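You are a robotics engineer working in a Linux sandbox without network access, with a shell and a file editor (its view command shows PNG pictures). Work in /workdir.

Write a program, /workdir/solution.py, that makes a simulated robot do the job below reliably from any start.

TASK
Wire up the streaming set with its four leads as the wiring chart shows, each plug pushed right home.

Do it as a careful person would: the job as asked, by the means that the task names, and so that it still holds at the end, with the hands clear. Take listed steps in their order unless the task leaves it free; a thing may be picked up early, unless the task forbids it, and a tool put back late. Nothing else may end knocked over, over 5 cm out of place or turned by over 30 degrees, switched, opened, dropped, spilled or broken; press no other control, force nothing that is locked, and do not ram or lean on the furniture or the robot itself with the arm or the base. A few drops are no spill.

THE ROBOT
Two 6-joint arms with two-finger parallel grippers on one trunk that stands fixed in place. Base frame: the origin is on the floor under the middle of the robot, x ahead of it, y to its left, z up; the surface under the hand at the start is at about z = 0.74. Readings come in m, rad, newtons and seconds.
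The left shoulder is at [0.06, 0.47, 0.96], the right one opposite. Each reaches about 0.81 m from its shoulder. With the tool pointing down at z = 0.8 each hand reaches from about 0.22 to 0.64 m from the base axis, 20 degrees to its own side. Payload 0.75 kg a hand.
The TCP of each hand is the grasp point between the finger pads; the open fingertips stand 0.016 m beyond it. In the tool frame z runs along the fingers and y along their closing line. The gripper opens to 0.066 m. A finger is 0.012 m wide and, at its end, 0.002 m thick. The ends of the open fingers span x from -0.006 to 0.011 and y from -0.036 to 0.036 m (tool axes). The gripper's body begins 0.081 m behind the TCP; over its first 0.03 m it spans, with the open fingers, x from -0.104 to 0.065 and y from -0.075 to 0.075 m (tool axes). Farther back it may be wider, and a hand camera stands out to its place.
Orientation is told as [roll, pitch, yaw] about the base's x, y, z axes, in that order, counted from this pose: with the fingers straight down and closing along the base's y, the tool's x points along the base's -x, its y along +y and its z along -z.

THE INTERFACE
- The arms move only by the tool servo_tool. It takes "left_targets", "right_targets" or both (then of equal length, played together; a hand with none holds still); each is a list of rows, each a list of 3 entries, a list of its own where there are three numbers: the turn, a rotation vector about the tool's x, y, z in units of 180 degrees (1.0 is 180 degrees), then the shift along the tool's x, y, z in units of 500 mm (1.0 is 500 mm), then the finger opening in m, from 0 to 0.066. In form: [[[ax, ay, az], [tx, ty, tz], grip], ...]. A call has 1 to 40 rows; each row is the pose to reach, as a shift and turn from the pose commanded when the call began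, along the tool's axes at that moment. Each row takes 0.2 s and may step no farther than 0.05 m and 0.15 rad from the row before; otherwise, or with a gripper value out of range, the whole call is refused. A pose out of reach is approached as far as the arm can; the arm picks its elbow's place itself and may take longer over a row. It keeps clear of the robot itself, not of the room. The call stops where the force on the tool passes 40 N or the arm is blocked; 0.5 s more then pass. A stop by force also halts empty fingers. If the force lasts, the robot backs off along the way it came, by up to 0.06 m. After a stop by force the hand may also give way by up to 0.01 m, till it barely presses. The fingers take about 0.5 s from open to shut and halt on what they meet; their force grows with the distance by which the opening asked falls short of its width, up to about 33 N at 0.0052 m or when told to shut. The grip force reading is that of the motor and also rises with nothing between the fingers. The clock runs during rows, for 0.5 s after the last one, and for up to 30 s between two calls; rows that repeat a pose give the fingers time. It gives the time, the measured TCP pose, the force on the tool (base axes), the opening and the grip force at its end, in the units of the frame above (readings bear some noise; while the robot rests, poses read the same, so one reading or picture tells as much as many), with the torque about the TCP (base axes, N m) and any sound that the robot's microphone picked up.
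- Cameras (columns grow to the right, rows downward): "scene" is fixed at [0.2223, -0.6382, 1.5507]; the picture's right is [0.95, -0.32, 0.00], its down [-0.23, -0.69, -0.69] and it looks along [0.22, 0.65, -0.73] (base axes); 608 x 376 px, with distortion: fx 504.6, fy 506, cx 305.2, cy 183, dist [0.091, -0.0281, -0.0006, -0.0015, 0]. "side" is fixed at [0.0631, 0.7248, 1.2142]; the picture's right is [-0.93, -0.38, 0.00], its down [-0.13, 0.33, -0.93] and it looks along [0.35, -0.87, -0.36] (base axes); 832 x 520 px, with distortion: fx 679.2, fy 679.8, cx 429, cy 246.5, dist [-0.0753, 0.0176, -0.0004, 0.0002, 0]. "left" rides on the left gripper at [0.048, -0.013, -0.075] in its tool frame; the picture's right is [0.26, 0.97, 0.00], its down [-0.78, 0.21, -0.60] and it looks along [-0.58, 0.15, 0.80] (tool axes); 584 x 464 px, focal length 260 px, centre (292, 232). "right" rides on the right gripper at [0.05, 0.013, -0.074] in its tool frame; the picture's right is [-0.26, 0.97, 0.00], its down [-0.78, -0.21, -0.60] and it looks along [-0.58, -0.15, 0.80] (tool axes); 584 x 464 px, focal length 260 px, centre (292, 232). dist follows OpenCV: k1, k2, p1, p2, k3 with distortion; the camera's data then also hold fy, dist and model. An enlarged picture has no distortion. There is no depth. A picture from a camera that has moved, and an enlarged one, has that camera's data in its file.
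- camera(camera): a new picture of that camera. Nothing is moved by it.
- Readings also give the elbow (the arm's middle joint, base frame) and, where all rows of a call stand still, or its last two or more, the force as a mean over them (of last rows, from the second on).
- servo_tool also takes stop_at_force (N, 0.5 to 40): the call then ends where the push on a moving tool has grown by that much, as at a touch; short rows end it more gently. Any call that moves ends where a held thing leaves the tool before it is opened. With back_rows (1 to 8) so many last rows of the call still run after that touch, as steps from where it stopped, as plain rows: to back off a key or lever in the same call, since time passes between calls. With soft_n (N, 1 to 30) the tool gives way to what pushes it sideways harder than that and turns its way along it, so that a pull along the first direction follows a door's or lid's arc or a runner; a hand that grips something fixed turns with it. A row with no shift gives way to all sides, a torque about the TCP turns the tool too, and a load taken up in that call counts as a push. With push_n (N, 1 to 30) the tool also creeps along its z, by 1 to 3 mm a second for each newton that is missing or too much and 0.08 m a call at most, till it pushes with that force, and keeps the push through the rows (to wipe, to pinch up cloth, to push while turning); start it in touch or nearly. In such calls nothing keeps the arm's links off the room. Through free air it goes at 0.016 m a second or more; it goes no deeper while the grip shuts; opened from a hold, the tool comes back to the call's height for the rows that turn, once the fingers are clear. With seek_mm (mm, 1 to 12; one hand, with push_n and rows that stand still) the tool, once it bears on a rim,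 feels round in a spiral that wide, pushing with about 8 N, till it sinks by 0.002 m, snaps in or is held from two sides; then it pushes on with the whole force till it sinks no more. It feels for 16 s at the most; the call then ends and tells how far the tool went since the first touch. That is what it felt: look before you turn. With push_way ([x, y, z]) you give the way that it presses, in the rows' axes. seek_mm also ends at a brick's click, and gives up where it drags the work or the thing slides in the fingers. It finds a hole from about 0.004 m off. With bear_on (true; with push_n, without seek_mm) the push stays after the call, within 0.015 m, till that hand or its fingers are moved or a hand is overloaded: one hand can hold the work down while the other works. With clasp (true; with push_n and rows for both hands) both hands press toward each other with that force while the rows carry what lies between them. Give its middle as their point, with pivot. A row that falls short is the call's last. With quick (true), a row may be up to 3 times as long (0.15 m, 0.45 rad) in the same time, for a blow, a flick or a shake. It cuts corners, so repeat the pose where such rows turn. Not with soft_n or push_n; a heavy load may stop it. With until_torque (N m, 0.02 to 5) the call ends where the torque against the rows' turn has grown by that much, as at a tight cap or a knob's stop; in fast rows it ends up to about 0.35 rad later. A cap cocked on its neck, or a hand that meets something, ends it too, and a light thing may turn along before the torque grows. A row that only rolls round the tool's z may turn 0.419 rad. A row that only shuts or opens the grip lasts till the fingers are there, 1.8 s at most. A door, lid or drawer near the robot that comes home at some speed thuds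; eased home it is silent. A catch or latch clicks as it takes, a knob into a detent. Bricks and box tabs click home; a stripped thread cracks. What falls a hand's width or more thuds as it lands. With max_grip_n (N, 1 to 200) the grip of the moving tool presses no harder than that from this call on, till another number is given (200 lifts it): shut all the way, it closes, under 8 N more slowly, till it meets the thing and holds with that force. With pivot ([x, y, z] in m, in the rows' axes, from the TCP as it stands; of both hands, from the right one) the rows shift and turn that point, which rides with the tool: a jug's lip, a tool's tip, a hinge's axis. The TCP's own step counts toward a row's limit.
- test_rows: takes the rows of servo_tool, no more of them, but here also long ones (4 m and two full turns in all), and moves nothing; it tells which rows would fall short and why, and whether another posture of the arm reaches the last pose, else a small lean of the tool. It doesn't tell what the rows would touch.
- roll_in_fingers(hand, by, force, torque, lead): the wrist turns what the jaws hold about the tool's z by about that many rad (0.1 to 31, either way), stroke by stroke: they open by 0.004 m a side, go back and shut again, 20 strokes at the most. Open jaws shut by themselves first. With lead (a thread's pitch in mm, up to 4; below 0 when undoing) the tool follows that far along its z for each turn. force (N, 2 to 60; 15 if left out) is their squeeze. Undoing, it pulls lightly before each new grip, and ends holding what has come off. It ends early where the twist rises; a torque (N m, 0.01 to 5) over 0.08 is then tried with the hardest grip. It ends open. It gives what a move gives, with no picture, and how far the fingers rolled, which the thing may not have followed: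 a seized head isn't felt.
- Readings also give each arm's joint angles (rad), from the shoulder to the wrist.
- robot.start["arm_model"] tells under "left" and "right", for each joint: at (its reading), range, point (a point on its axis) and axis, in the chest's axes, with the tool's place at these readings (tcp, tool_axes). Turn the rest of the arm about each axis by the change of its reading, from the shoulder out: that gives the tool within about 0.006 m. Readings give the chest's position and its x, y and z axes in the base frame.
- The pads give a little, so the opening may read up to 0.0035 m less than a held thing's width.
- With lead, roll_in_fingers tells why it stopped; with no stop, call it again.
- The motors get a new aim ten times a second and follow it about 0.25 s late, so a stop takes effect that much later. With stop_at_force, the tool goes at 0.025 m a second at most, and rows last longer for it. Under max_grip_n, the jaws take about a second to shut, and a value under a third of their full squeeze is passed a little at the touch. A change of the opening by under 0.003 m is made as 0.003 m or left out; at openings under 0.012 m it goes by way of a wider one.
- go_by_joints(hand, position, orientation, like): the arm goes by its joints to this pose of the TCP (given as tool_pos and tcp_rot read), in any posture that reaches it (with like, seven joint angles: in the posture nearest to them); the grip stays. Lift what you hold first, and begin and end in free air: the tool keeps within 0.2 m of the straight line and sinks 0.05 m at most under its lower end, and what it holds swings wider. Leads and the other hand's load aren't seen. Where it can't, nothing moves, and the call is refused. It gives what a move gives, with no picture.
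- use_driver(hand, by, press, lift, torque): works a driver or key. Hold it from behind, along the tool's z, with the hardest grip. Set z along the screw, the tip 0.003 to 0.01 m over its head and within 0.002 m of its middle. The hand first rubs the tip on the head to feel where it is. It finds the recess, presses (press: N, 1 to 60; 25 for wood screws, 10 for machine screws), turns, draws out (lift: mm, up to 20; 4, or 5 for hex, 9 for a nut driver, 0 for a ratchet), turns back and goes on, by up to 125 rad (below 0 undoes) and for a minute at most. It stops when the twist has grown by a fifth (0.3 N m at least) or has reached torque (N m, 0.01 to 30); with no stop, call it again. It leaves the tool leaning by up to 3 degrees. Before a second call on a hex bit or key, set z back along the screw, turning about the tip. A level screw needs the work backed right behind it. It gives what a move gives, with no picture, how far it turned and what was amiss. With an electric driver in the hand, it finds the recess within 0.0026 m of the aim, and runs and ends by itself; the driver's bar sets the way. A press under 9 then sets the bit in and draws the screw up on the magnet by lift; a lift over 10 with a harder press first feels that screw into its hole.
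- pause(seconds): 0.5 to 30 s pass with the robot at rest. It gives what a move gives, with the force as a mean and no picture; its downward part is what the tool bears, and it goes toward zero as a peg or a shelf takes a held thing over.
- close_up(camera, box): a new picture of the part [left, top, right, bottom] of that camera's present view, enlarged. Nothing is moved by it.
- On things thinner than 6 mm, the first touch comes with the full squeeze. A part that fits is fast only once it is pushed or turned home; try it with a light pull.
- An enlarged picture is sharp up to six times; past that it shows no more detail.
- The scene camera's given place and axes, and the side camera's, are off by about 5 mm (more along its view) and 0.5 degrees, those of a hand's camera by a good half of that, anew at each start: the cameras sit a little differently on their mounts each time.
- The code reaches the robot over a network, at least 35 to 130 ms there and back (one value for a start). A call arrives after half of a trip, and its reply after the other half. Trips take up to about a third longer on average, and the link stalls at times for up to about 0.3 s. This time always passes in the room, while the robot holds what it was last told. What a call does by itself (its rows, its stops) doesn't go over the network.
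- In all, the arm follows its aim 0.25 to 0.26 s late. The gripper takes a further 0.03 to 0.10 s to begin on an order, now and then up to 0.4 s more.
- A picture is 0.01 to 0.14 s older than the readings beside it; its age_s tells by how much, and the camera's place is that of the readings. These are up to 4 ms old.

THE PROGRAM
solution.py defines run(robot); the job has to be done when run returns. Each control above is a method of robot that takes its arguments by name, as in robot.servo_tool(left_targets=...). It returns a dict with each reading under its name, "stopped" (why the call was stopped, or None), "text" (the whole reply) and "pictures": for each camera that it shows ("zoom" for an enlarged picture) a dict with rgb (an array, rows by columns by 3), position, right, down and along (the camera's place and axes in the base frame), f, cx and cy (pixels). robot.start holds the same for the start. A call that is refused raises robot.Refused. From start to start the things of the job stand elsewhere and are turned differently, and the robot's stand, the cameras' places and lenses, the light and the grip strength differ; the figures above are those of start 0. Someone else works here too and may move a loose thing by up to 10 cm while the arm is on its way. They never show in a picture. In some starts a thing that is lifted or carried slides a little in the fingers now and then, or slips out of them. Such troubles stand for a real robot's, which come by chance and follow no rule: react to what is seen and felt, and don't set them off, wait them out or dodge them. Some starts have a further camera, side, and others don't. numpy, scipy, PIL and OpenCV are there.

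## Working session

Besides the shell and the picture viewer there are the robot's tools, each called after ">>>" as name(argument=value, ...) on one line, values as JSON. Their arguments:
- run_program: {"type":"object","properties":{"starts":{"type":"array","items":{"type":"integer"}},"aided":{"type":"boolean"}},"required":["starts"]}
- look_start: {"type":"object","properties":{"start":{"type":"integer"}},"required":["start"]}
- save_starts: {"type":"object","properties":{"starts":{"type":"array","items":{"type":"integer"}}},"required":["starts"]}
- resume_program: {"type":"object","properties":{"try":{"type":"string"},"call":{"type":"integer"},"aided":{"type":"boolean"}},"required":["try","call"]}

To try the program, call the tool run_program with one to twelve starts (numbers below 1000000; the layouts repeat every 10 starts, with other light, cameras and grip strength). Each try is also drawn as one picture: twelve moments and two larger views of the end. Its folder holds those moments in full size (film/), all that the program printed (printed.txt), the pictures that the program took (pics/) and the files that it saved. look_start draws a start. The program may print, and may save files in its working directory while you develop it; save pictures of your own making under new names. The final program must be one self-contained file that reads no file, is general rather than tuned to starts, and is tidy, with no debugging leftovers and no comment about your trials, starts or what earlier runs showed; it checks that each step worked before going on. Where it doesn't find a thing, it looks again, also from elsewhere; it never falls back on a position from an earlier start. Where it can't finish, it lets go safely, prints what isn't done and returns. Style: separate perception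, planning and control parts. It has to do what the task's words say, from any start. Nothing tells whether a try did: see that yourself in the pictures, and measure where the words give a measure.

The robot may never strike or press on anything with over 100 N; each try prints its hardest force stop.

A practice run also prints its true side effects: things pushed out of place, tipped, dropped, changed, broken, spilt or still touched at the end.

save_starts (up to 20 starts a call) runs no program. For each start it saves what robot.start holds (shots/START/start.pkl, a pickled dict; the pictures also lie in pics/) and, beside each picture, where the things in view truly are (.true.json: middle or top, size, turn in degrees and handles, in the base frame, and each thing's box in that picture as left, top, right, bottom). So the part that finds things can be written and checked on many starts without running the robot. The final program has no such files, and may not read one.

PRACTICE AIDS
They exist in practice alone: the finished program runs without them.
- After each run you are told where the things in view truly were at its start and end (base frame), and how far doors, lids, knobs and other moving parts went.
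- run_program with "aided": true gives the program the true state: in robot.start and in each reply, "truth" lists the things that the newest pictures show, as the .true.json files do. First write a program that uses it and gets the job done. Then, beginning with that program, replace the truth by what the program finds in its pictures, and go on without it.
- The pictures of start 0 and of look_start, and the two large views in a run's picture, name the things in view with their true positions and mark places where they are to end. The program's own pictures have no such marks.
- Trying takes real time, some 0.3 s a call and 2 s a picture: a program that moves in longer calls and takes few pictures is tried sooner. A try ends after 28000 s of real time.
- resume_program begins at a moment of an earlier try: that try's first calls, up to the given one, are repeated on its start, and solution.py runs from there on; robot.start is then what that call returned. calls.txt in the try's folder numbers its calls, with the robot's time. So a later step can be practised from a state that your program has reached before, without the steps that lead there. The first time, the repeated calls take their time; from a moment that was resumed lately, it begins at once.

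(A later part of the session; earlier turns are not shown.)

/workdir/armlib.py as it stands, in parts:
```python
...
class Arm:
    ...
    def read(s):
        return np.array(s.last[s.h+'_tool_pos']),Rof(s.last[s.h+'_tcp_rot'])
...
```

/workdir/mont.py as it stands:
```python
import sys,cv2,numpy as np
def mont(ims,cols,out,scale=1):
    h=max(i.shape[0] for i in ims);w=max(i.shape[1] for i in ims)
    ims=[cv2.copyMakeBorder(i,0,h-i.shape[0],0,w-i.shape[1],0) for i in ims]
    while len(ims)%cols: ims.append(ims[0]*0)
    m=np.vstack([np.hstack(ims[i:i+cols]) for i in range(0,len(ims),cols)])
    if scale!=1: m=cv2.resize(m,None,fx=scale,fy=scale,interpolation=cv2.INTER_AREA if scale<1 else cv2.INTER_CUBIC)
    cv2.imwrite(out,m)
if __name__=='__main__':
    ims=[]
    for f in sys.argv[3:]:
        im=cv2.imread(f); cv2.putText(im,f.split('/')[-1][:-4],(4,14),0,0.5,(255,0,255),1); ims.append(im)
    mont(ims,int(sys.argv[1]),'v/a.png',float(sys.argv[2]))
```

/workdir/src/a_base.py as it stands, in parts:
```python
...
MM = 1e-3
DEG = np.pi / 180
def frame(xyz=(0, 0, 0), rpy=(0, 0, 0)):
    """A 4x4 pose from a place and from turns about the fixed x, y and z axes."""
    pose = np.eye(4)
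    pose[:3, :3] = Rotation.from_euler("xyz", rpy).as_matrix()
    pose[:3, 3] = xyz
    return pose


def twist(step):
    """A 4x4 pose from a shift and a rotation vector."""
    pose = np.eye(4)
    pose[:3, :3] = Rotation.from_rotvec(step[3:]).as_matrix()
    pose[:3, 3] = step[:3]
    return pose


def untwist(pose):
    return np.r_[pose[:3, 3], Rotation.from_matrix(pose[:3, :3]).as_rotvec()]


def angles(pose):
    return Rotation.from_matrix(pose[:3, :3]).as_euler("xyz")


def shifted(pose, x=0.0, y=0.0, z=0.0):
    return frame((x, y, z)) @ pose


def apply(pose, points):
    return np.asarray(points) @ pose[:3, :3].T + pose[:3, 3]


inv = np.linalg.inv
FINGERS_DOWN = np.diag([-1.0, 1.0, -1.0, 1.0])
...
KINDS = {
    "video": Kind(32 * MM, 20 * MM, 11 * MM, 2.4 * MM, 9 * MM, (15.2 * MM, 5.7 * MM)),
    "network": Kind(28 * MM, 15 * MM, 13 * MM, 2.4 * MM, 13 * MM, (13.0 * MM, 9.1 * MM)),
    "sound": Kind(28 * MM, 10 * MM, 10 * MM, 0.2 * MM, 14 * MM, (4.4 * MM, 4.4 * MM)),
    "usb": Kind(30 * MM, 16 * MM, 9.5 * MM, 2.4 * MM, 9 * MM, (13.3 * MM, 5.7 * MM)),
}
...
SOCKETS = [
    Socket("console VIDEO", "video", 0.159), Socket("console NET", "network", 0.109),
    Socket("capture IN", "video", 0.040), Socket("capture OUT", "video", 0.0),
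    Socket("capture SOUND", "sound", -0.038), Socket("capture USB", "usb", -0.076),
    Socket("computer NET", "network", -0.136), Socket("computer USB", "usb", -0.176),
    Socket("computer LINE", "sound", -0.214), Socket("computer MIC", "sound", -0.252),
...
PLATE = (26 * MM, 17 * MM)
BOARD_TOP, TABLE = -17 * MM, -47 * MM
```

View /workdir/v/a.png

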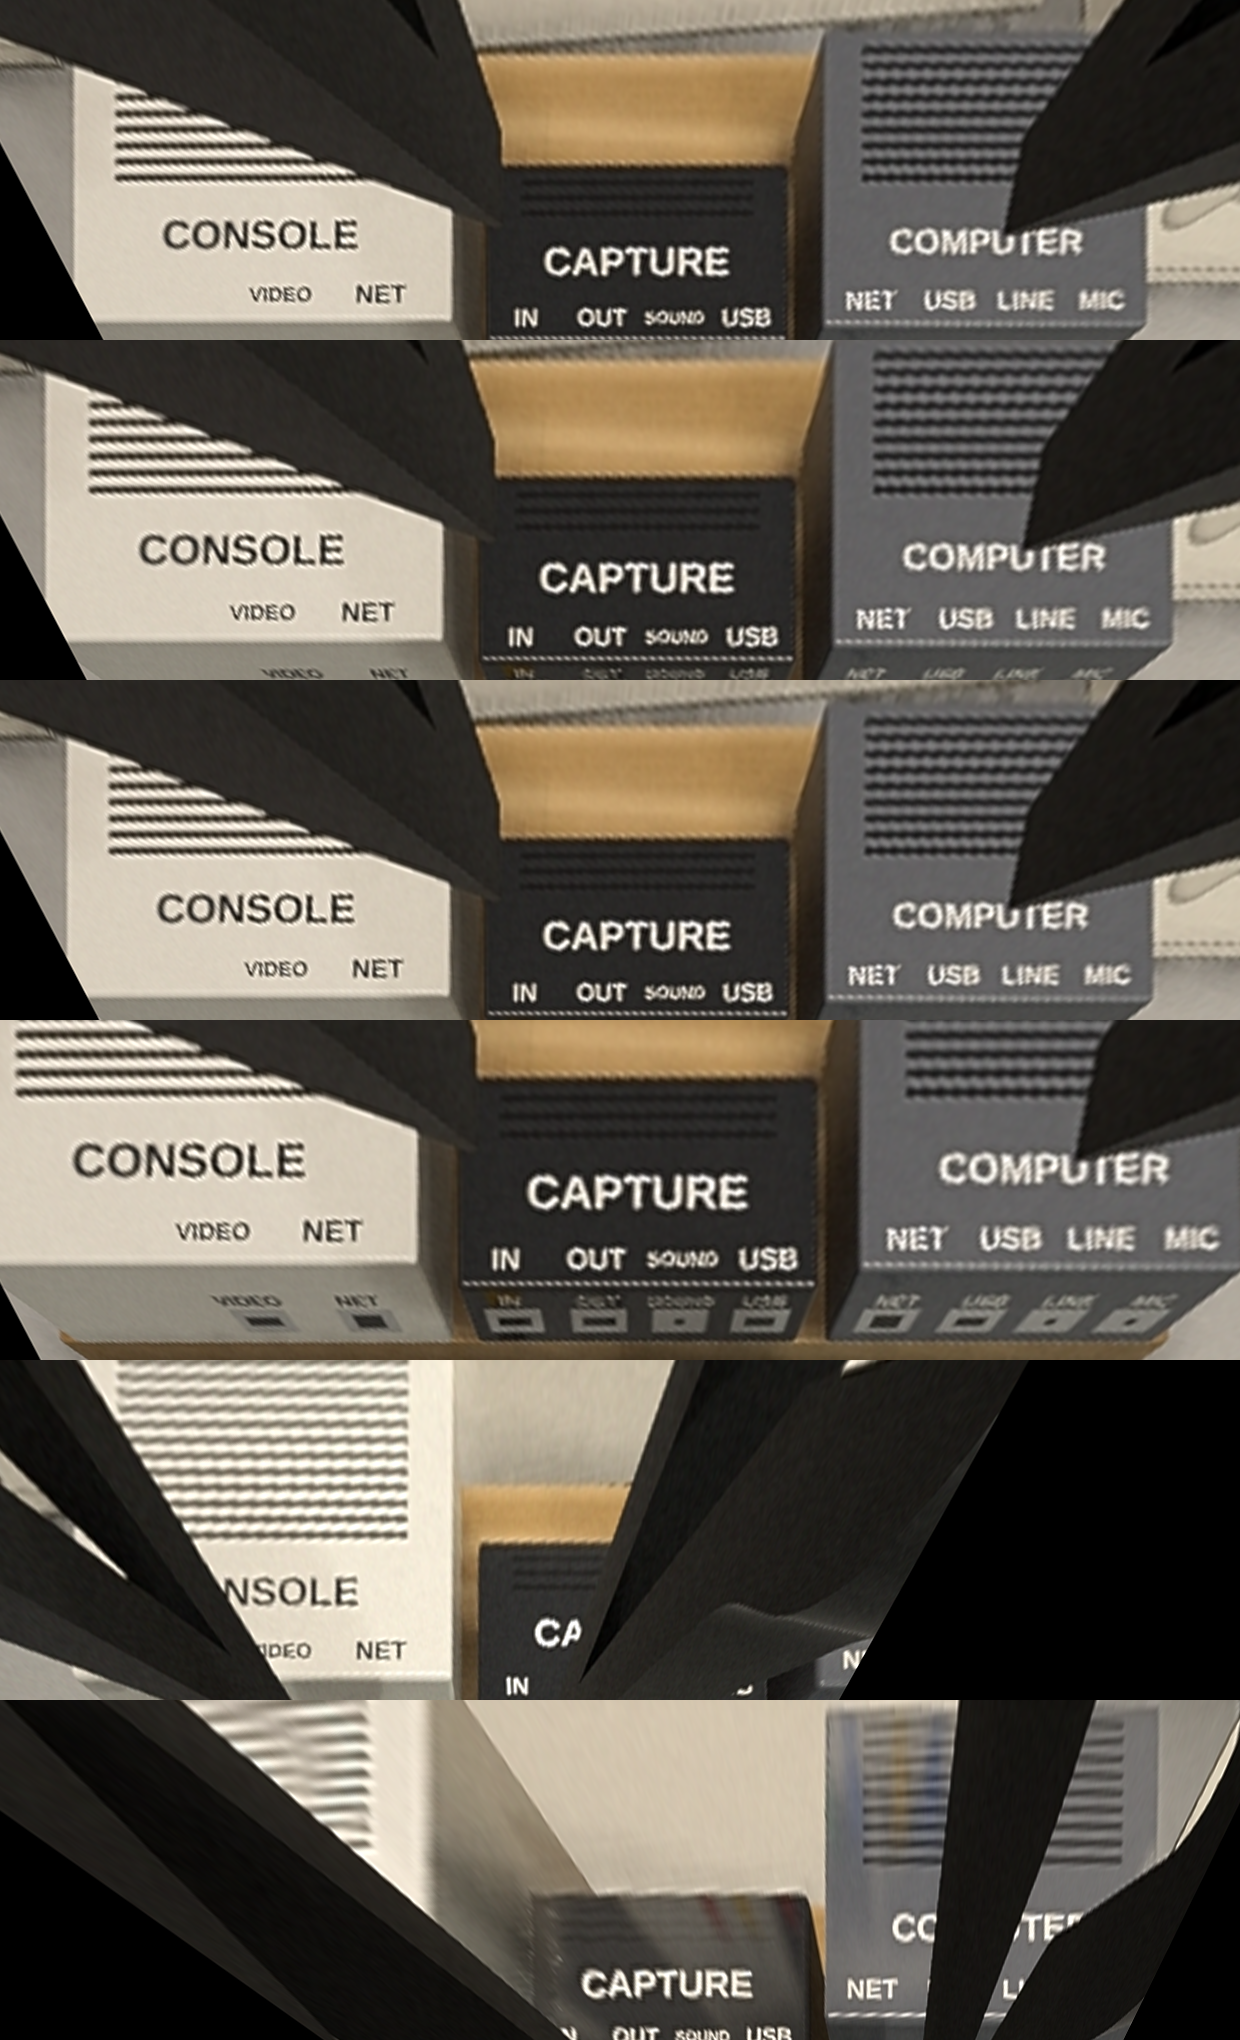

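```bash
cd /workdir; cat >> src/a_base.py <<'EOF'
Box = namedtuple("Box", "left right top depth")
BOXES = [Box(0.262, 0.0735, 0.038, 0.16), Box(0.061, -0.097, 0.023, 0.09), Box(-0.113, -0.275, 0.034, 0.15)]
BOARD = (0.274, -0.286)
EOF
cat > src/b_vision.py <<'EOF'


class View:
    def __init__(self, picture):
        self.rgb = picture["rgb"].astype(np.float32)
        self.f = picture["f"]
        self.centre = np.array([picture["cx"], picture["cy"]]) - 0.5
        self.size = np.array(self.rgb.shape[1::-1])
        self.grey = cv2.GaussianBlur(self.rgb.mean(axis=2), (0, 0), 0.7)
        self.hidden = np.zeros(self.rgb.shape[:2], np.uint8)
        self._tints = {}

    def project(self, points):
        depth = np.maximum(points[..., 2:], 5 * MM)
        return points[..., :2] / depth * self.f + self.centre

    def shows(self, pixels, border=3):
        inside = ((pixels > border) & (pixels < self.size - 1 - border)).all(axis=-1)
        index = np.clip(pixels, 0, self.size - 1).astype(int)
        return inside & (self.hidden[index[..., 1], index[..., 0]] == 0)

    def tint(self, kind):
        if kind not in self._tints:
            r, g, b = np.moveaxis(cv2.GaussianBlur(self.rgb, (0, 0), 0.7), -1, 0)
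            total = r + g + b + 30
            self._tints[kind] = {"video": (r - g) / 0.5, "network": (np.minimum(r, g) - b) / 0.34,
                                 "sound": (g - r) / 0.3, "usb": (b - r) / 0.33}[kind] / total
        return self._tints[kind]


def sample(image, pixels):
    flat = pixels.reshape(-1, pixels.shape[-2], 2).astype(np.float32)
    values = cv2.remap(image, flat, None, cv2.INTER_LINEAR, borderMode=cv2.BORDER_REPLICATE)
    return values.reshape(pixels.shape[:-1] + image.shape[2:])


def unit(vectors):
    return vectors / (np.linalg.norm(vectors, axis=-1, keepdims=True) + 1e-12)


def set_edges():
    rows = []

    def line(a, b, bright, signed, count):
        a, b = np.array(a), np.array(b)
        for s in (np.arange(count) + 1) / (count + 1):
            rows.append([*(a + s * (b - a)), *unit(b - a), *bright, signed])

    def rectangle(y, width, height, inside):
        for side in (-1, 1):
            z, edge = side * height / 2, y + side * width / 2
            line((0, y - width / 2, z), (0, y + width / 2, z), (0, 0, -side * inside), 1, 6)
            line((0, edge, -height / 2), (0, edge, height / 2), (0, -side * inside, 0), 1, 4)

    for socket in SOCKETS:
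        rectangle(socket.y, *PLATE, -1 if socket.name.startswith("console") else 1)
        width, height = KINDS[socket.kind].opening
        if socket.kind == "sound":
            for a in np.arange(8) * np.pi / 4:
                c, s = np.cos(a), np.sin(a)
                rows.append([0, socket.y + c * width / 2, s * width / 2, 0, -s, c, 0, c, s, 1])
        else:
            rectangle(socket.y, width, height, -1)
    for box, above in zip(BOXES, (1, -1, 0)):
        line((0, box.left, BOARD_TOP), (0, box.right, BOARD_TOP), (0, 0, above or 1), abs(above), 30)
        line((0, box.left, box.top), (0, box.right, box.top), (0, 0, 1), 1, 30)
        for y in (box.left, box.right):
            line((0, y, BOARD_TOP), (0, y, box.top), (0, 1, 0), 0, 5)
    line((0, BOARD[0], TABLE), (0, BOARD[1], TABLE), (0, 0, -1), 1, 80)
    rows = np.array(rows, float)
    return rows[:, 0:3], rows[:, 3:6], rows[:, 6:9], rows[:, 9] > 0


EDGE_POINTS, EDGE_ALONG, EDGE_BRIGHT, EDGE_SIGNED = set_edges()


def edge_normals(view, pose):
    pixels = view.project(apply(pose, EDGE_POINTS))
    along = unit(view.project(apply(pose, EDGE_POINTS + 1e-4 * EDGE_ALONG)) - pixels)
    across = along[:, ::-1] * [-1, 1]
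    brighter = view.project(apply(pose, EDGE_POINTS + 1e-4 * EDGE_BRIGHT)) - pixels
    return pixels, along, across * np.sign((brighter * across).sum(axis=1))[:, None]


def match_set_edges(view, pose, reach):
    pixels, along, across = edge_normals(view, pose)
    shown = np.flatnonzero(view.shows(pixels) & (apply(pose, EDGE_POINTS)[:, 2] > 0.02))
    if not len(shown):
        return shown, pixels[shown], across[shown], 0
    pixels, along, across = pixels[shown], along[shown], across[shown]
    steps = np.arange(-reach - 1, reach + 1.01, 0.5)
    rays = pixels[:, None] + steps[:, None] * across[:, None]
    profile = sum(sample(view.grey, rays + a * along[:, None]) for a in (-1.5, 0, 1.5)) / 3
    slope = profile[:, 2:] - profile[:, :-2]
    slope = np.where(EDGE_SIGNED[shown, None], slope, abs(slope))
    peak = slope[:, 1:-1].argmax(axis=1) + 1
    a, b, c = (slope[np.arange(len(peak)), peak + k] for k in (-1, 0, 1))
    offset = steps[1:-1][peak] + 0.5 * np.clip((a - c) / (2 * (a - 2 * b + c) - 1e-9), -1, 1)
    found = pixels + offset[:, None] * across
    good = (b > 1.5) & (b >= a) & (b >= c) & view.shows(found)
    return shown[good], found[good], across[good], len(shown)


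def adjust(pose, matches, prior, spread, scale):
    """Least squares for a pose (model in camera) from points that should lie on image lines."""
    for _ in range(4):
        normal = np.diag(1 / np.square(spread))
        right = -normal @ untwist(inv(prior) @ pose)
        errors = []
        for view, points, pixels, across in matches:
            seen = apply(pose, points)
            error = ((view.project(seen) - pixels) * across).sum(axis=1)
            slope = np.c_[across, -(across * seen[:, :2]).sum(axis=1) / seen[:, 2]] * view.f / seen[:, 2:]
            slope = slope @ pose[:3, :3]
            jacobian = np.c_[slope, np.cross(points, slope)]
            weight = 1 / (1 + (error / scale) ** 2) / max(scale, 1.0) ** 2
            normal += jacobian.T @ (jacobian * weight[:, None])
            right -= jacobian.T @ (error * weight)
            errors.append(error)
        pose = pose @ twist(np.linalg.solve(normal, right))
    return pose, np.concatenate(errors), np.linalg.inv(normal)


def align_set(view, pose, reach):
    """Shift and scale the model's picture to where its edges lie on the picture's."""
    pixels, _, across = edge_normals(view, pose)
    keep = view.shows(pixels, -20) & EDGE_SIGNED
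    if keep.sum() < 20:
        return pose
    smooth = cv2.GaussianBlur(np.log(view.grey + 15), (0, 0), 1.2)
    gradient = np.dstack([cv2.Sobel(smooth, cv2.CV_32F, 1, 0), cv2.Sobel(smooth, cv2.CV_32F, 0, 1)])
    gradient /= np.linalg.norm(gradient, axis=2, keepdims=True) + 0.25
    gradient[view.hidden > 0] = 0
    points = apply(pose, EDGE_POINTS[keep])
    middle = np.median(points, axis=0)
    ray = unit(middle)
    side = unit(np.cross([0, 1, 0], ray))
    step = 1.5 * middle[2] / view.f
    grid = np.arange(-reach, reach + step / 2, step)
    shifts = np.array([a * side + b * np.cross(ray, side) + c * ray
                       for a in grid for b in grid for c in np.linspace(-reach, reach, 7)])
    scores = np.concatenate([
        (sample(gradient, view.project(points + part[:, None])) * across[keep]).sum(axis=(1, 2))
        for part in np.array_split(shifts, len(shifts) // 500 + 1)])
    return shifted(pose, *shifts[scores.argmax()])


SetFit = namedtuple("SetFit", "pose share count cov")


def fit_set(views, pose, reaches=(4, 2.5, 1.5, 1.5)):
    prior, fit = pose, SetFit(pose, 0.0, 0, None)
    for reach in reaches:
        matches, shown = [], 0
        for view in views:
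            index, pixels, across, count = match_set_edges(view, pose, reach * (view.f / views[0].f) ** 0.7)
            matches.append((view, EDGE_POINTS[index], pixels, across))
            shown += count
        if shown < 20:
            break
        pose, errors, cov = adjust(pose, matches, prior, [0.02] * 3 + [2 * DEG] * 3, reach / 3)
        count = int((abs(errors) < 0.8).sum())
        fit = SetFit(pose, count / shown, count, cov)
    return fit


def plug_hulls(kind):
    size = KINDS[kind]
    turn = np.arange(24) * np.pi / 12

    def rings(*stations):
        return np.vstack([np.c_[np.full(24, x), r * np.cos(turn), r * np.sin(turn)] for x, r in stations])

    if kind == "sound":
        body = rings((0, size.width / 2), (-size.length, size.width / 2))
    else:
        quarter = np.linspace(0, np.pi / 2, 4)
        corner = np.array([[np.cos(a) * np.cos(b), np.sin(a) * np.cos(b), np.sin(b)]
                           for a in quarter for b in quarter])
        corner = np.array([size.length, size.width, size.height]) / 2 + size.radius * (corner - 1)
        body = np.vstack([corner * s for s in itertools.product((-1, 1), repeat=3)]) - [size.length / 2, 0, 0]
    return body, rings((-size.length, 3.9 * MM), (-size.length - 10 * MM, 2.7 * MM))


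HULLS = {kind: plug_hulls(kind) for kind in KINDS}


def plug_outline(view, kind, pose, spacing=2.5):
    """Points of the plug on its outline in this view, with pixels and outward normals."""
    parts = []
    for vertices in HULLS[kind]:
        pixels = view.project(apply(pose, vertices)).astype(np.float32)
        order = cv2.convexHull(pixels, returnPoints=False)[:, 0]
        parts.append((vertices[order], pixels[order]))
    result = []
    for number, (vertices, pixels) in enumerate(parts):
        sides = np.roll(pixels, -1, axis=0) - pixels
        run = np.r_[0, np.cumsum(np.linalg.norm(sides, axis=1))]
        stations = np.arange(0, run[-1], max(spacing, run[-1] / 240))
        i = np.searchsorted(run, stations, "right") - 1
        share = ((stations - run[i]) / (run[i + 1] - run[i]))[:, None]
        start, end = vertices[i], np.roll(vertices, -1, axis=0)[i]
        points = start + share * (end - start)
        at = view.project(apply(pose, points))
        keep = np.array([cv2.pointPolygonTest(parts[1 - number][1], tuple(p), True) < -2 for p in at])
        if number == 1:
            keep &= start[:, 0] != end[:, 0]
        result.append((points[keep], at[keep], unit(sides[i][keep][:, ::-1] * [1, -1])))
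    return [np.concatenate(column) for column in zip(*result)]


def match_plug_outline(view, kind, pose, reach):
    points, pixels, outward = plug_outline(view, kind, pose)
    shown = view.shows(pixels)
    points, pixels, outward = points[shown], pixels[shown], outward[shown]
    if not len(points):
        return points, pixels, outward, 0
    steps = np.arange(-reach - 2, reach + 2.01, 0.5)
    rays = pixels[:, None] + steps[:, None] * outward[:, None]
    tint = sample(view.tint(kind), rays)
    leaves = (tint[:, 3:-4] >= 0.42) & (tint[:, 4:-3] < 0.42) & (tint[:, :-7] > 0.5) & (tint[:, 7:] < 0.35)
    nearest = np.where(leaves, abs(steps[3:-4]), np.inf).argmin(axis=1) + 3
    change = np.linalg.norm(np.gradient(sample(view.rgb, rays), axis=1), axis=2)
    change *= abs(np.arange(len(steps)) - nearest[:, None] - 0.5) < 4
    weight = np.maximum(change - 0.6 * change.max(axis=1, keepdims=True), 0) + 1e-9
    found = pixels + ((weight @ steps) / weight.sum(axis=1))[:, None] * outward
    good = leaves.any(axis=1) & view.shows(found)
    return points[good], found[good], outward[good], len(points)


PlugFit = namedtuple("PlugFit", "pose share count cov")


def fit_plug(view, kind, pose, spread, reaches):
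    prior, fit = pose, PlugFit(pose, 0.0, 0, None)
    for reach in reaches:
        per_metre = view.f / np.linalg.norm(apply(pose, [-KINDS[kind].length / 2, 0, 0]))
        reach = max(reach * per_metre, 1.5)
        points, pixels, outward, shown = match_plug_outline(view, kind, pose, reach)
        if len(points) < 10:
            return PlugFit(pose, 0.0, 0, None)
        pose, errors, cov = adjust(pose, [(view, points, pixels, outward)], prior, spread, max(reach / 4, 0.6))
        count = int((abs(errors) < max(1.0, 0.25 * MM * per_metre)).sum())
        fit = PlugFit(pose, count / shown, count, cov)
    return fit
EOF
cat > src/c_arm.py <<'EOF'


class Arm:
    def __init__(self, robot, side):
        self.robot, self.side = robot, side
        self.reply = robot.start
        self.grip = self.gap

    @property
    def pose(self):
        return frame(self.reply[self.side + "_tool_pos"], self.reply[self.side + "_tcp_rot"]) @ FINGERS_DOWN

    @property
    def gap(self):
        return self.reply[self.side + "_finger_gap"]

    @property
    def force(self):
        return np.array(self.reply[self.side + "_wrist_force"])

    def rows(self, steps, **options):
        rows = [[list(s[3:] / np.pi), list(s[:3] / 0.5), self.grip] for s in steps]
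        self.reply = self.robot.servo_tool(**{self.side + "_targets": rows}, **options)
        return self.reply["stopped"]

    def move(self, target, stride=0.025, rest=0, **options):
        step = untwist(inv(self.pose) @ target)
        count = int(np.ceil(max(np.linalg.norm(step[:3]) / stride, np.linalg.norm(step[3:]) / 0.1, 1)))
        return self.rows([step * min(i + 1, count) / count for i in range(count + rest)], **options)

    def set_grip(self, opening, rest=1, **options):
        self.grip = opening
        return self.rows([np.zeros(6)] * rest, **options)

    def picture(self, box=None):
        if box is None:
            reply = self.robot.camera(camera=self.side)
        else:
            reply = self.robot.close_up(camera=self.side, box=box)
        return next(iter(reply["pictures"].values()))


def camera_pose(picture):
    pose = np.eye(4)
    pose[:3, :3] = Rotation.from_matrix(np.array([picture[k] for k in ("right", "down", "along")]).T).as_matrix()
    pose[:3, 3] = picture["position"]
    return pose
EOF
cat > exp1.py <<'EOF'

import pickle
np.set_printoptions(suppress=True,precision=2,linewidth=200)
def show(T): 
    return np.r_[T[:3,3]*1000,np.degrees(angles(T))]
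def run(robot):
    L=Arm(robot,'left');R=Arm(robot,'right');out=[]
    # finger silhouettes
    for a,y in((L,0.2),(R,-0.2)):
        a.move(frame((0.26,y,0.80),(0,10*DEG,0))@FINGERS_DOWN)
        for g in(0.066,0.05,0.035,0.02,0.012,0.0):
            a.set_grip(g,rest=4);out.append((a.side,a.reply,a.picture()));print(g,a.gap,a.reply[a.side+'_grasp_force'])
        a.set_grip(0.066)
        a.move(frame((0.30,y*1.5,0.95),(0,0,0))@FINGERS_DOWN)
    a=L
    a.move(frame((0.44,0.13,0.83),(0,-25*DEG,0))@FINGERS_DOWN)
    a.move(frame((0.44,0.13,0.81),(0,-25*DEG,0))@FINGERS_DOWN)
    for ax in range(3):
      for sg in(1,-1):
        for i in range(6):
            p0=a.pose;d=np.zeros(3);d[ax]=sg*0.0015
            a.rows([np.r_[p0[:3,:3].T@d,0,0,0]])
            print(ax,sg,show(a.pose@FINGERS_DOWN),a.force)
            if i%2: out.append((a.side,a.reply,a.picture()))
    pickle.dump(out,open('out.pkl','wb'))
EOF
cat src/*.py exp1.py > solution.py
```

```text
(no output)
```

>>> run_program(starts=[0])

```text
start 0: the program ran to its end; ended at 64 s after 86 calls; force stops 0; side effects: none; picture: runs/004_start0/film.png
truly, at the start (base frame, m): video lead middle [0.271, 0.126, 0.743]; video plug middle [0.389, 0.165, 0.745], turned -85.0 degrees; video plug middle [0.394, 0.109, 0.745], turned -85.0 degrees; network lead middle [0.326, 0.031, 0.743]; network plug middle [0.452, 0.03, 0.746], turned -104.0 degrees; network plug middle [0.438, -0.025, 0.746], turned -104.0 degrees; sound lead middle [0.303, -0.119, 0.745]; sound plug middle [0.408, -0.071, 0.745], turned -84.0 degrees; sound plug middle [0.436, -0.112, 0.745], turned -79.0 degrees; usb lead middle [0.299, -0.157, 0.743]; usb plug middle [0.424, -0.178, 0.745], turned -108.0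 degrees; usb plug middle [0.396, -0.226, 0.745], turned -110.0 degrees; game cartridge middle [0.325, 0.365, 0.748], turned -6.0 degrees; portable drive middle [0.455, 0.365, 0.748], turned 5.0 degrees; brown postal box right front ear middle [0.288, 0.469, 0.741], turned to -0.0 degrees (shut 90.0, open 0.0); brown postal box right side middle [0.378, 0.469, 0.741], turned to 0.0 degrees (shut 90.0, open 0.0)
truly, at the end (base frame, m): video lead middle [0.271, 0.126, 0.743]; video plug middle [0.389, 0.165, 0.745], turned -85.0 degrees; video plug middle [0.394, 0.109, 0.745], turned -85.0 degrees; network lead middle [0.326, 0.031, 0.743]; network plug middle [0.452, 0.03, 0.746], turned -104.0 degrees; network plug middle [0.438, -0.025, 0.746], turned -104.0 degrees; sound lead middle [0.303, -0.119, 0.745]; sound plug middle [0.408, -0.071, 0.745], turned -84.0 degrees; sound plug middle [0.436, -0.112, 0.745], turned -79.0 degrees; usb lead middle [0.299, -0.157, 0.743]; usb plug middle [0.424, -0.178, 0.745], turned -108.0 degrees; usb plug middle [0.396, -0.226, 0.745], turned -110.0 degrees; worn stick module middle [0.405, -0.39, 0.757], turned -90.0 degrees; portable drive middle [0.455, 0.365, 0.748], turned 5.0 degrees; game cartridge middle [0.325, 0.365, 0.748], turned -6.0 degrees; new stick module middle [0.439, -0.52, 0.775], turned -89.0 degrees
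truly, parts that move: brown postal box right front ear turns from 90 (shut) to 0 (open) degrees: -0 at the start, -0 to -0 on the way, -0 at the end; brown postal box right side turns from 90 (shut) to 0 (open) degrees: 0 at the start, 0 to 0 on the way, 0 at the end; brown postal box right back ear turns from 90 (shut) to 0 (open) degrees: 0 at the start, 0 to 0 on the way, 0 at the end
0.035 0.0
0.02 0.0201 0.2
0.012 0.0121 0.0
0.0 0.0 26.1
0.066 0.066 0.1
0.05 0.05 0.2
0.035 0.035 0.0
0.02 0.0201 0.0
0.012 0.0121 0.1
0.0 0.0 25.8
0 1 [443.6  126.4  813.2   -0.4  -25.73   0.11] [-1.5  2.8  1.9]
0 1 [443.2  126.7  810.7   -0.17 -25.5    0.11] [-4.3  5.  -0.2]
0 1 [443.8  125.9  810.    -0.17 -25.5    0.11] [-3.7  4.6  0.7]
0 1 [444.   125.4  810.4   -0.17 -25.5   -0.11] [-4.5  5.2  1.2]
0 1 [445.   124.1  810.7   -0.17 -25.5   -0.23] [-4.9  5.4  0.4]
0 1 [446.1  123.5  811.2   -0.29 -25.5   -0.23] [-5.5  5.   1.3]
0 -1 [446.8  124.   811.4   -0.29 -25.5   -0.11] [-3.   1.8  1. ]
0 -1 [446.8  124.   811.4   -0.29 -25.5   -0.11] [-0.9  0.8  1.8]
0 -1 [447.1  123.9  811.5   -0.29 -25.61  -0.17] [ 2.6 -2.6  1.1]
0 -1 [447.1  124.1  811.3   -0.29 -25.61  -0.11] [ 2.9 -2.1  0.4]
0 -1 [446.   125.4  809.7   -0.17 -25.5    0.11] [ 2.5 -3.2 -0.4]
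0 -1 [444.1  126.1  808.1   -0.11 -25.5    0.  ] [ 3.3 -2.9  0.1]
1 1 [443.2  126.8  806.6    0.   -25.38  -0.23] [ 3.7 -4.3 -1.1]
1 1 [442.4  127.5  805.6    0.11 -25.32  -0.29] [ 3.8 -3.9 -0.9]
1 1 [441.   129.1  803.4    0.29 -25.21  -0.52] [ 4.3 -5.4 -1.7]
1 1 [439.4  130.3  801.9    0.52 -24.98  -0.69] [ 5.6 -6.7 -2.6]
1 1 [439.3  130.5  802.4    0.52 -24.98  -0.57] [ 3.9 -6.3 -3.7]
1 1 [438.1  132.1  801.8    0.52 -24.98  -0.92] [ 5.9 -6.2 -2.6]
1 -1 [438.1  132.3  801.9    0.52 -24.98  -0.92] [ 4.2 -4.1 -2. ]
1 -1 [437.9  133.1  801.7    0.69 -24.92  -0.8 ] [-0.6 -0.2 -2. ]
1 -1 [437.9  133.4  802.     0.8  -24.92  -0.8 ] [-0.3  1.2 -1.3]
1 -1 [438.4  132.6  802.8    0.69 -24.87  -0.69] [-1.7  3.2 -1.5]
1 -1 [439.8 130.7 805.1   0.4 -25.1  -0.4] [-2.2  3.9 -0.2]
1 -1 [441.7  129.2  807.2    0.23 -25.32  -0.17] [-3.   4.1 -0.3]
2 1 [441.2  129.6  807.2    0.29 -25.21  -0.11] [-1.9  3.9 -0.4]
2 1 [441.1  129.5  807.3    0.29 -25.21  -0.  ] [-1.4  2.4 -1.5]
2 1 [440.4  130.   807.3    0.52 -24.98   0.11] [-1.4  1.6 -2.1]
2 1 [439.8  130.1  807.     0.57 -24.92   0.17] [-1.6  2.5 -2.2]
2 1 [439.4  130.3  807.     0.69 -24.69  -0.  ] [-0.7  1.1 -2.6]
2 1 [439.1  130.6  807.4    0.8  -24.69   0.  ] [-0.9  0.4 -2.4]
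2 -1 [439.4  130.1  807.9    0.8  -24.69   0.  ] [-1.1  1.9 -1.9]
2 -1 [439.6  129.6  808.1    0.57 -24.81   0.  ] [ 0.3 -0.1 -2.3]
2 -1 [439.9  129.1  808.4    0.52 -24.92   0.  ] [-0.2  1.4 -1. ]
2 -1 [440.7  128.4  809.     0.29 -25.1   -0.17] [ 0.3  0.5 -0.3]
2 -1 [441.   128.   809.3    0.17 -25.21  -0.17] [-1.3  1.1  0.8]
2 -1 [441.1  127.5  809.3    0.17 -25.32  -0.17] [-1.1  1.9  1.2]
```

```bash
cd /workdir; cat > dev.py <<'EOF'
import glob,pickle,sys,os
for _f in sorted(glob.glob('/workdir/src/*.py')): exec(compile(open(_f).read(),_f,'exec'))
from mont import mont
np.set_printoptions(suppress=True,precision=2,linewidth=200)
def show(T): return np.r_[T[:3,3]*1000,np.degrees(angles(T))]
def bgr(v): return np.clip(v.rgb[...,::-1],0,255).astype('u1').copy()
def dots(im,px,col,r=0.8):
    for u in px:
        if abs(u).max()<2e3: cv2.circle(im,tuple((u*8).astype(int)),int(r*8),col,-1,cv2.LINE_AA,3)
def tool(reply,side): return frame(reply[side+"_tool_pos"],reply[side+"_tcp_rot"])@FINGERS_DOWN
EOF
cat > t1.py <<'EOF'
from dev import *
o=pickle.load(open('runs/004_start0/out.pkl','rb'))
mont([p['rgb'][::-1,::-1,::-1] for h,l,p in o[:6]+o[6:12:2]],3,'v/a.png')
S=frame((0.505,-0.026,0.79),(-1.9*DEG,0.3*DEG,1.9*DEG))
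import time
for h,l,p in o[12:]:
    t=time.time()
    v=View(p);C=camera_pose(p);v.hidden=cv2.dilate((cv2.GaussianBlur(v.rgb.max(-1),(0,0),1)<45).astype('u1'),np.ones((7,7)))
    f=fit_set([v],align_set(v,inv(C)@S,0.012))
    T=tool(l,h);true=inv(f.pose)@inv(C)@T
    print(round(f.share,2),f.count,show(true@FINGERS_DOWN),show(true@FINGERS_DOWN)-show(inv(S)@T@FINGERS_DOWN),l[h+'_wrist_force'],round(time.time()-t,2))
print(show(inv(T)@C))
EOF
python3 t1.py
```

```text
0.64 75 [-52.59 149.99  24.48   2.44 -22.71  -1.95] [ 4.22 -3.91 -1.04  0.49  3.01  0.76] [-4.3, 5.0, -0.2] 0.17
0.59 72 [-52.64 149.62  23.3    2.49 -24.02  -2.85] [ 3.41 -2.97 -1.88  0.55  1.69  0.09] [-4.5, 5.2, 1.2] 0.17
0.68 76 [-50.01 147.33  24.02   2.34 -23.8   -2.88] [ 4.01 -3.26 -1.9   0.51  1.91  0.17] [-5.5, 5.0, 1.3] 0.17
0.72 79 [-49.32 148.1   24.18   2.4  -23.92  -2.89] [ 3.99 -2.96 -1.96  0.57  1.79  0.05] [-0.9, 0.8, 1.8] 0.17
0.43 66 [-50.42 154.47  26.03   1.55 -23.6   -3.08] [ 2.59  3.31 -0.02 -0.28  2.22 -0.14] [2.9, -2.1, 0.4] 0.19
0.67 75 [-52.06 149.29  21.95   2.67 -22.55  -1.92] [ 3.85 -4.07 -0.95  0.67  3.17  0.9 ] [3.3, -2.9, 0.1] 0.17
0.7 74 [-54.17 150.84  19.63   2.55 -22.62  -2.39] [ 3.39 -4.06 -0.81  0.32  2.91  0.71] [3.8, -3.9, -0.9] 0.17
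0.69 73 [-57.24 154.38  16.26   2.55 -21.99  -2.97] [ 3.21 -3.54 -0.57 -0.08  3.19  0.52] [5.6, -6.7, -2.6] 0.16
0.71 77 [-59.3  155.54  16.32   3.08 -22.28  -2.77] [ 2.38 -4.23 -0.46  0.45  2.89  0.95] [5.9, -6.2, -2.6] 0.16
0.72 79 [-58.52 157.33  16.39   2.53 -21.78  -3.2 ] [ 3.32 -3.44 -0.33 -0.27  3.34  0.4 ] [-0.6, -0.2, -2.0] 0.16
0.7 73 [-58.31 156.34  17.33   2.9  -21.88  -2.88] [ 3.06 -3.88 -0.47  0.1   3.19  0.61] [-1.7, 3.2, -1.5] 0.16
0.63 66 [-54.7  153.92  20.07   2.3  -23.69  -3.07] [ 3.51 -2.65 -2.02 -0.04  1.85 -0.08] [-3.0, 4.1, -0.3] 0.16
0.65 71 [-55.56 154.22  20.39   2.27 -23.56  -2.96] [ 3.24 -2.67 -1.81 -0.13  1.87 -0.15] [-1.4, 2.4, -1.5] 0.16
0.74 78 [-56.01 153.17  21.32   3.26 -21.84  -1.75] [ 4.07 -4.36 -0.6   0.58  3.31  0.88] [-1.6, 2.5, -2.2] 0.16
0.69 76 [-56.79 154.37  21.53   3.02 -21.72  -2.25] [ 3.97 -3.67 -0.81  0.11  3.19  0.54] [-0.9, 0.4, -2.4] 0.16
0.77 81 [-55.58 152.69  22.47   3.25 -21.41  -1.9 ] [ 4.72 -4.32 -0.54  0.57  3.62  0.9 ] [0.3, -0.1, -2.3] 0.16
0.61 75 [-55.46 153.36  21.83   2.27 -23.58  -3.19] [ 3.78 -2.38 -2.04 -0.13  1.73 -0.21] [0.3, 0.5, -0.3] 0.17
0.59 65 [-55.56 151.51  22.32   2.79 -23.83  -2.79] [ 3.31 -3.31 -1.82  0.5   1.71  0.2 ] [-1.1, 1.9, 1.2] 0.16
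[ 47.7  -12.8  -74.72 -36.68   0.05  75.24]
```

View /workdir/v/a.png

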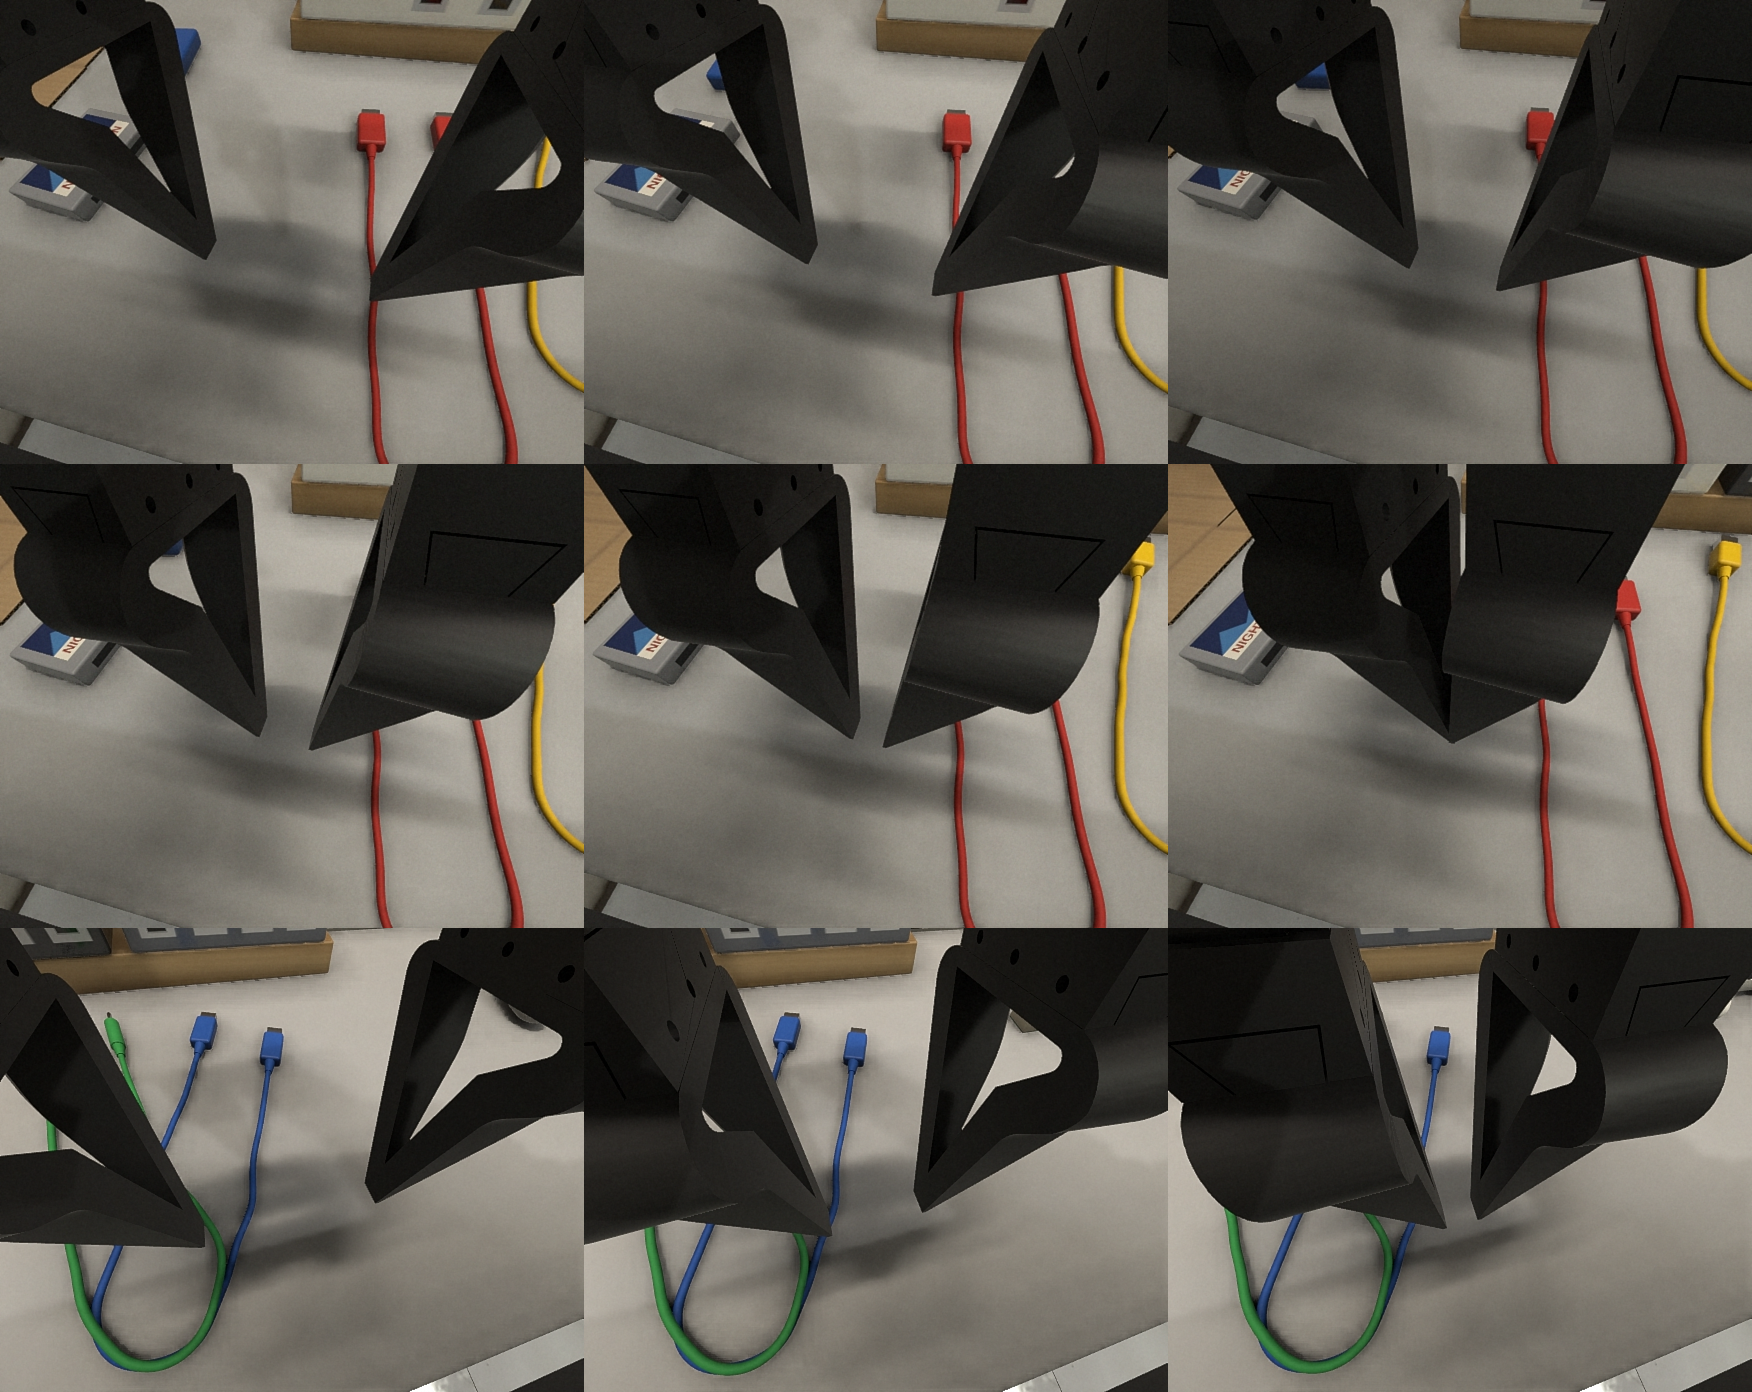

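```bash
cd /workdir; cat > exp2.py <<'EOF'

import pickle
np.set_printoptions(suppress=True,precision=2,linewidth=200)
def run(robot):
    a=Arm(robot,'left');out=[];cmd=a.pose
    def go(Ts,tag):
        nonlocal cmd
        a.rows([untwist(inv(cmd)@T) for T in Ts]);cmd=Ts[-1];out.append((tag,cmd,a.reply))
    def line(T,n): 
        s=untwist(inv(cmd)@T);return [cmd@twist(s*(i+1)/n) for i in range(n)]
    rng=np.random.default_rng(0)
    for y in (0.14,0.03):
        T0=frame((0.44,y,0.82),(0,-30*DEG,0))@FINGERS_DOWN
        go(line(T0,12),'far')
        for i in range(40):
            T=T0@twist(rng.normal(size=6)*np.r_[[.005]*3,[.012]*3]);go(line(T,2),'rand')
        for i in range(4):
            robot.pause(seconds=1.0);a.rows([np.zeros(6)]);out.append(('rest',cmd,a.reply))
        for i in range(16):
            go([shifted(T0,x=-0.015+0.002*i)],'ramp')
    pickle.dump((robot.start['arm_model'],out),open('out.pkl','wb'))
EOF
cat src/*.py exp2.py > solution.py
```

```text
(no output)
```

>>> run_program(starts=[0])

```text
start 0: the program ran to its end; ended at 128 s after 130 calls; force stops 0; side effects: none; picture: runs/005_start0/film.png
truly, at the start (base frame, m): video lead middle [0.271, 0.126, 0.743]; video plug middle [0.389, 0.165, 0.745], turned -85.0 degrees; video plug middle [0.394, 0.109, 0.745], turned -85.0 degrees; network lead middle [0.326, 0.031, 0.743]; network plug middle [0.452, 0.03, 0.746], turned -104.0 degrees; network plug middle [0.438, -0.025, 0.746], turned -104.0 degrees; sound lead middle [0.303, -0.119, 0.745]; sound plug middle [0.408, -0.071, 0.745], turned -84.0 degrees; sound plug middle [0.436, -0.112, 0.745], turned -79.0 degrees; usb lead middle [0.299, -0.157, 0.743]; usb plug middle [0.424, -0.178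, 0.745], turned -108.0 degrees; usb plug middle [0.396, -0.226, 0.745], turned -110.0 degrees; game cartridge middle [0.325, 0.365, 0.748], turned -6.0 degrees; portable drive middle [0.455, 0.365, 0.748], turned 5.0 degrees; brown postal box right front ear middle [0.288, 0.469, 0.741], turned to -0.0 degrees (shut 90.0, open 0.0); brown postal box right side middle [0.378, 0.469, 0.741], turned to 0.0 degrees (shut 90.0, open 0.0)
truly, at the end (base frame, m): video lead middle [0.271, 0.126, 0.743]; video plug middle [0.389, 0.165, 0.745], turned -85.0 degrees; video plug middle [0.394, 0.109, 0.745], turned -85.0 degrees; network lead middle [0.326, 0.031, 0.743]; network plug middle [0.452, 0.03, 0.746], turned -104.0 degrees; network plug middle [0.438, -0.025, 0.746], turned -104.0 degrees; sound lead middle [0.303, -0.119, 0.745]; sound plug middle [0.408, -0.071, 0.745], turned -84.0 degrees; sound plug middle [0.436, -0.112, 0.745], turned -79.0 degrees; usb lead middle [0.299, -0.157, 0.743]; usb plug middle [0.424, -0.178, 0.745], turned -108.0 degrees; usb plug middle [0.396, -0.226, 0.745], turned -110.0 degrees; portable drive middle [0.455, 0.365, 0.748], turned 5.0 degrees; game cartridge middle [0.325, 0.365, 0.748], turned -6.0 degrees; wiring chart middle [0.835, -0.083, 0.873], turned -86.0 degrees; worn stick module middle [0.405, -0.39, 0.757], turned -90.0 degrees
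truly, parts that move: brown postal box right front ear turns from 90 (shut) to 0 (open) degrees: -0 at the start, -0 to -0 on the way, -0 at the end; brown postal box right side turns from 90 (shut) to 0 (open) degrees: 0 at the start, 0 to 0 on the way, 0 at the end; brown postal box right back ear turns from 90 (shut) to 0 (open) degrees: 0 at the start, 0 to 0 on the way, 0 at the end
```

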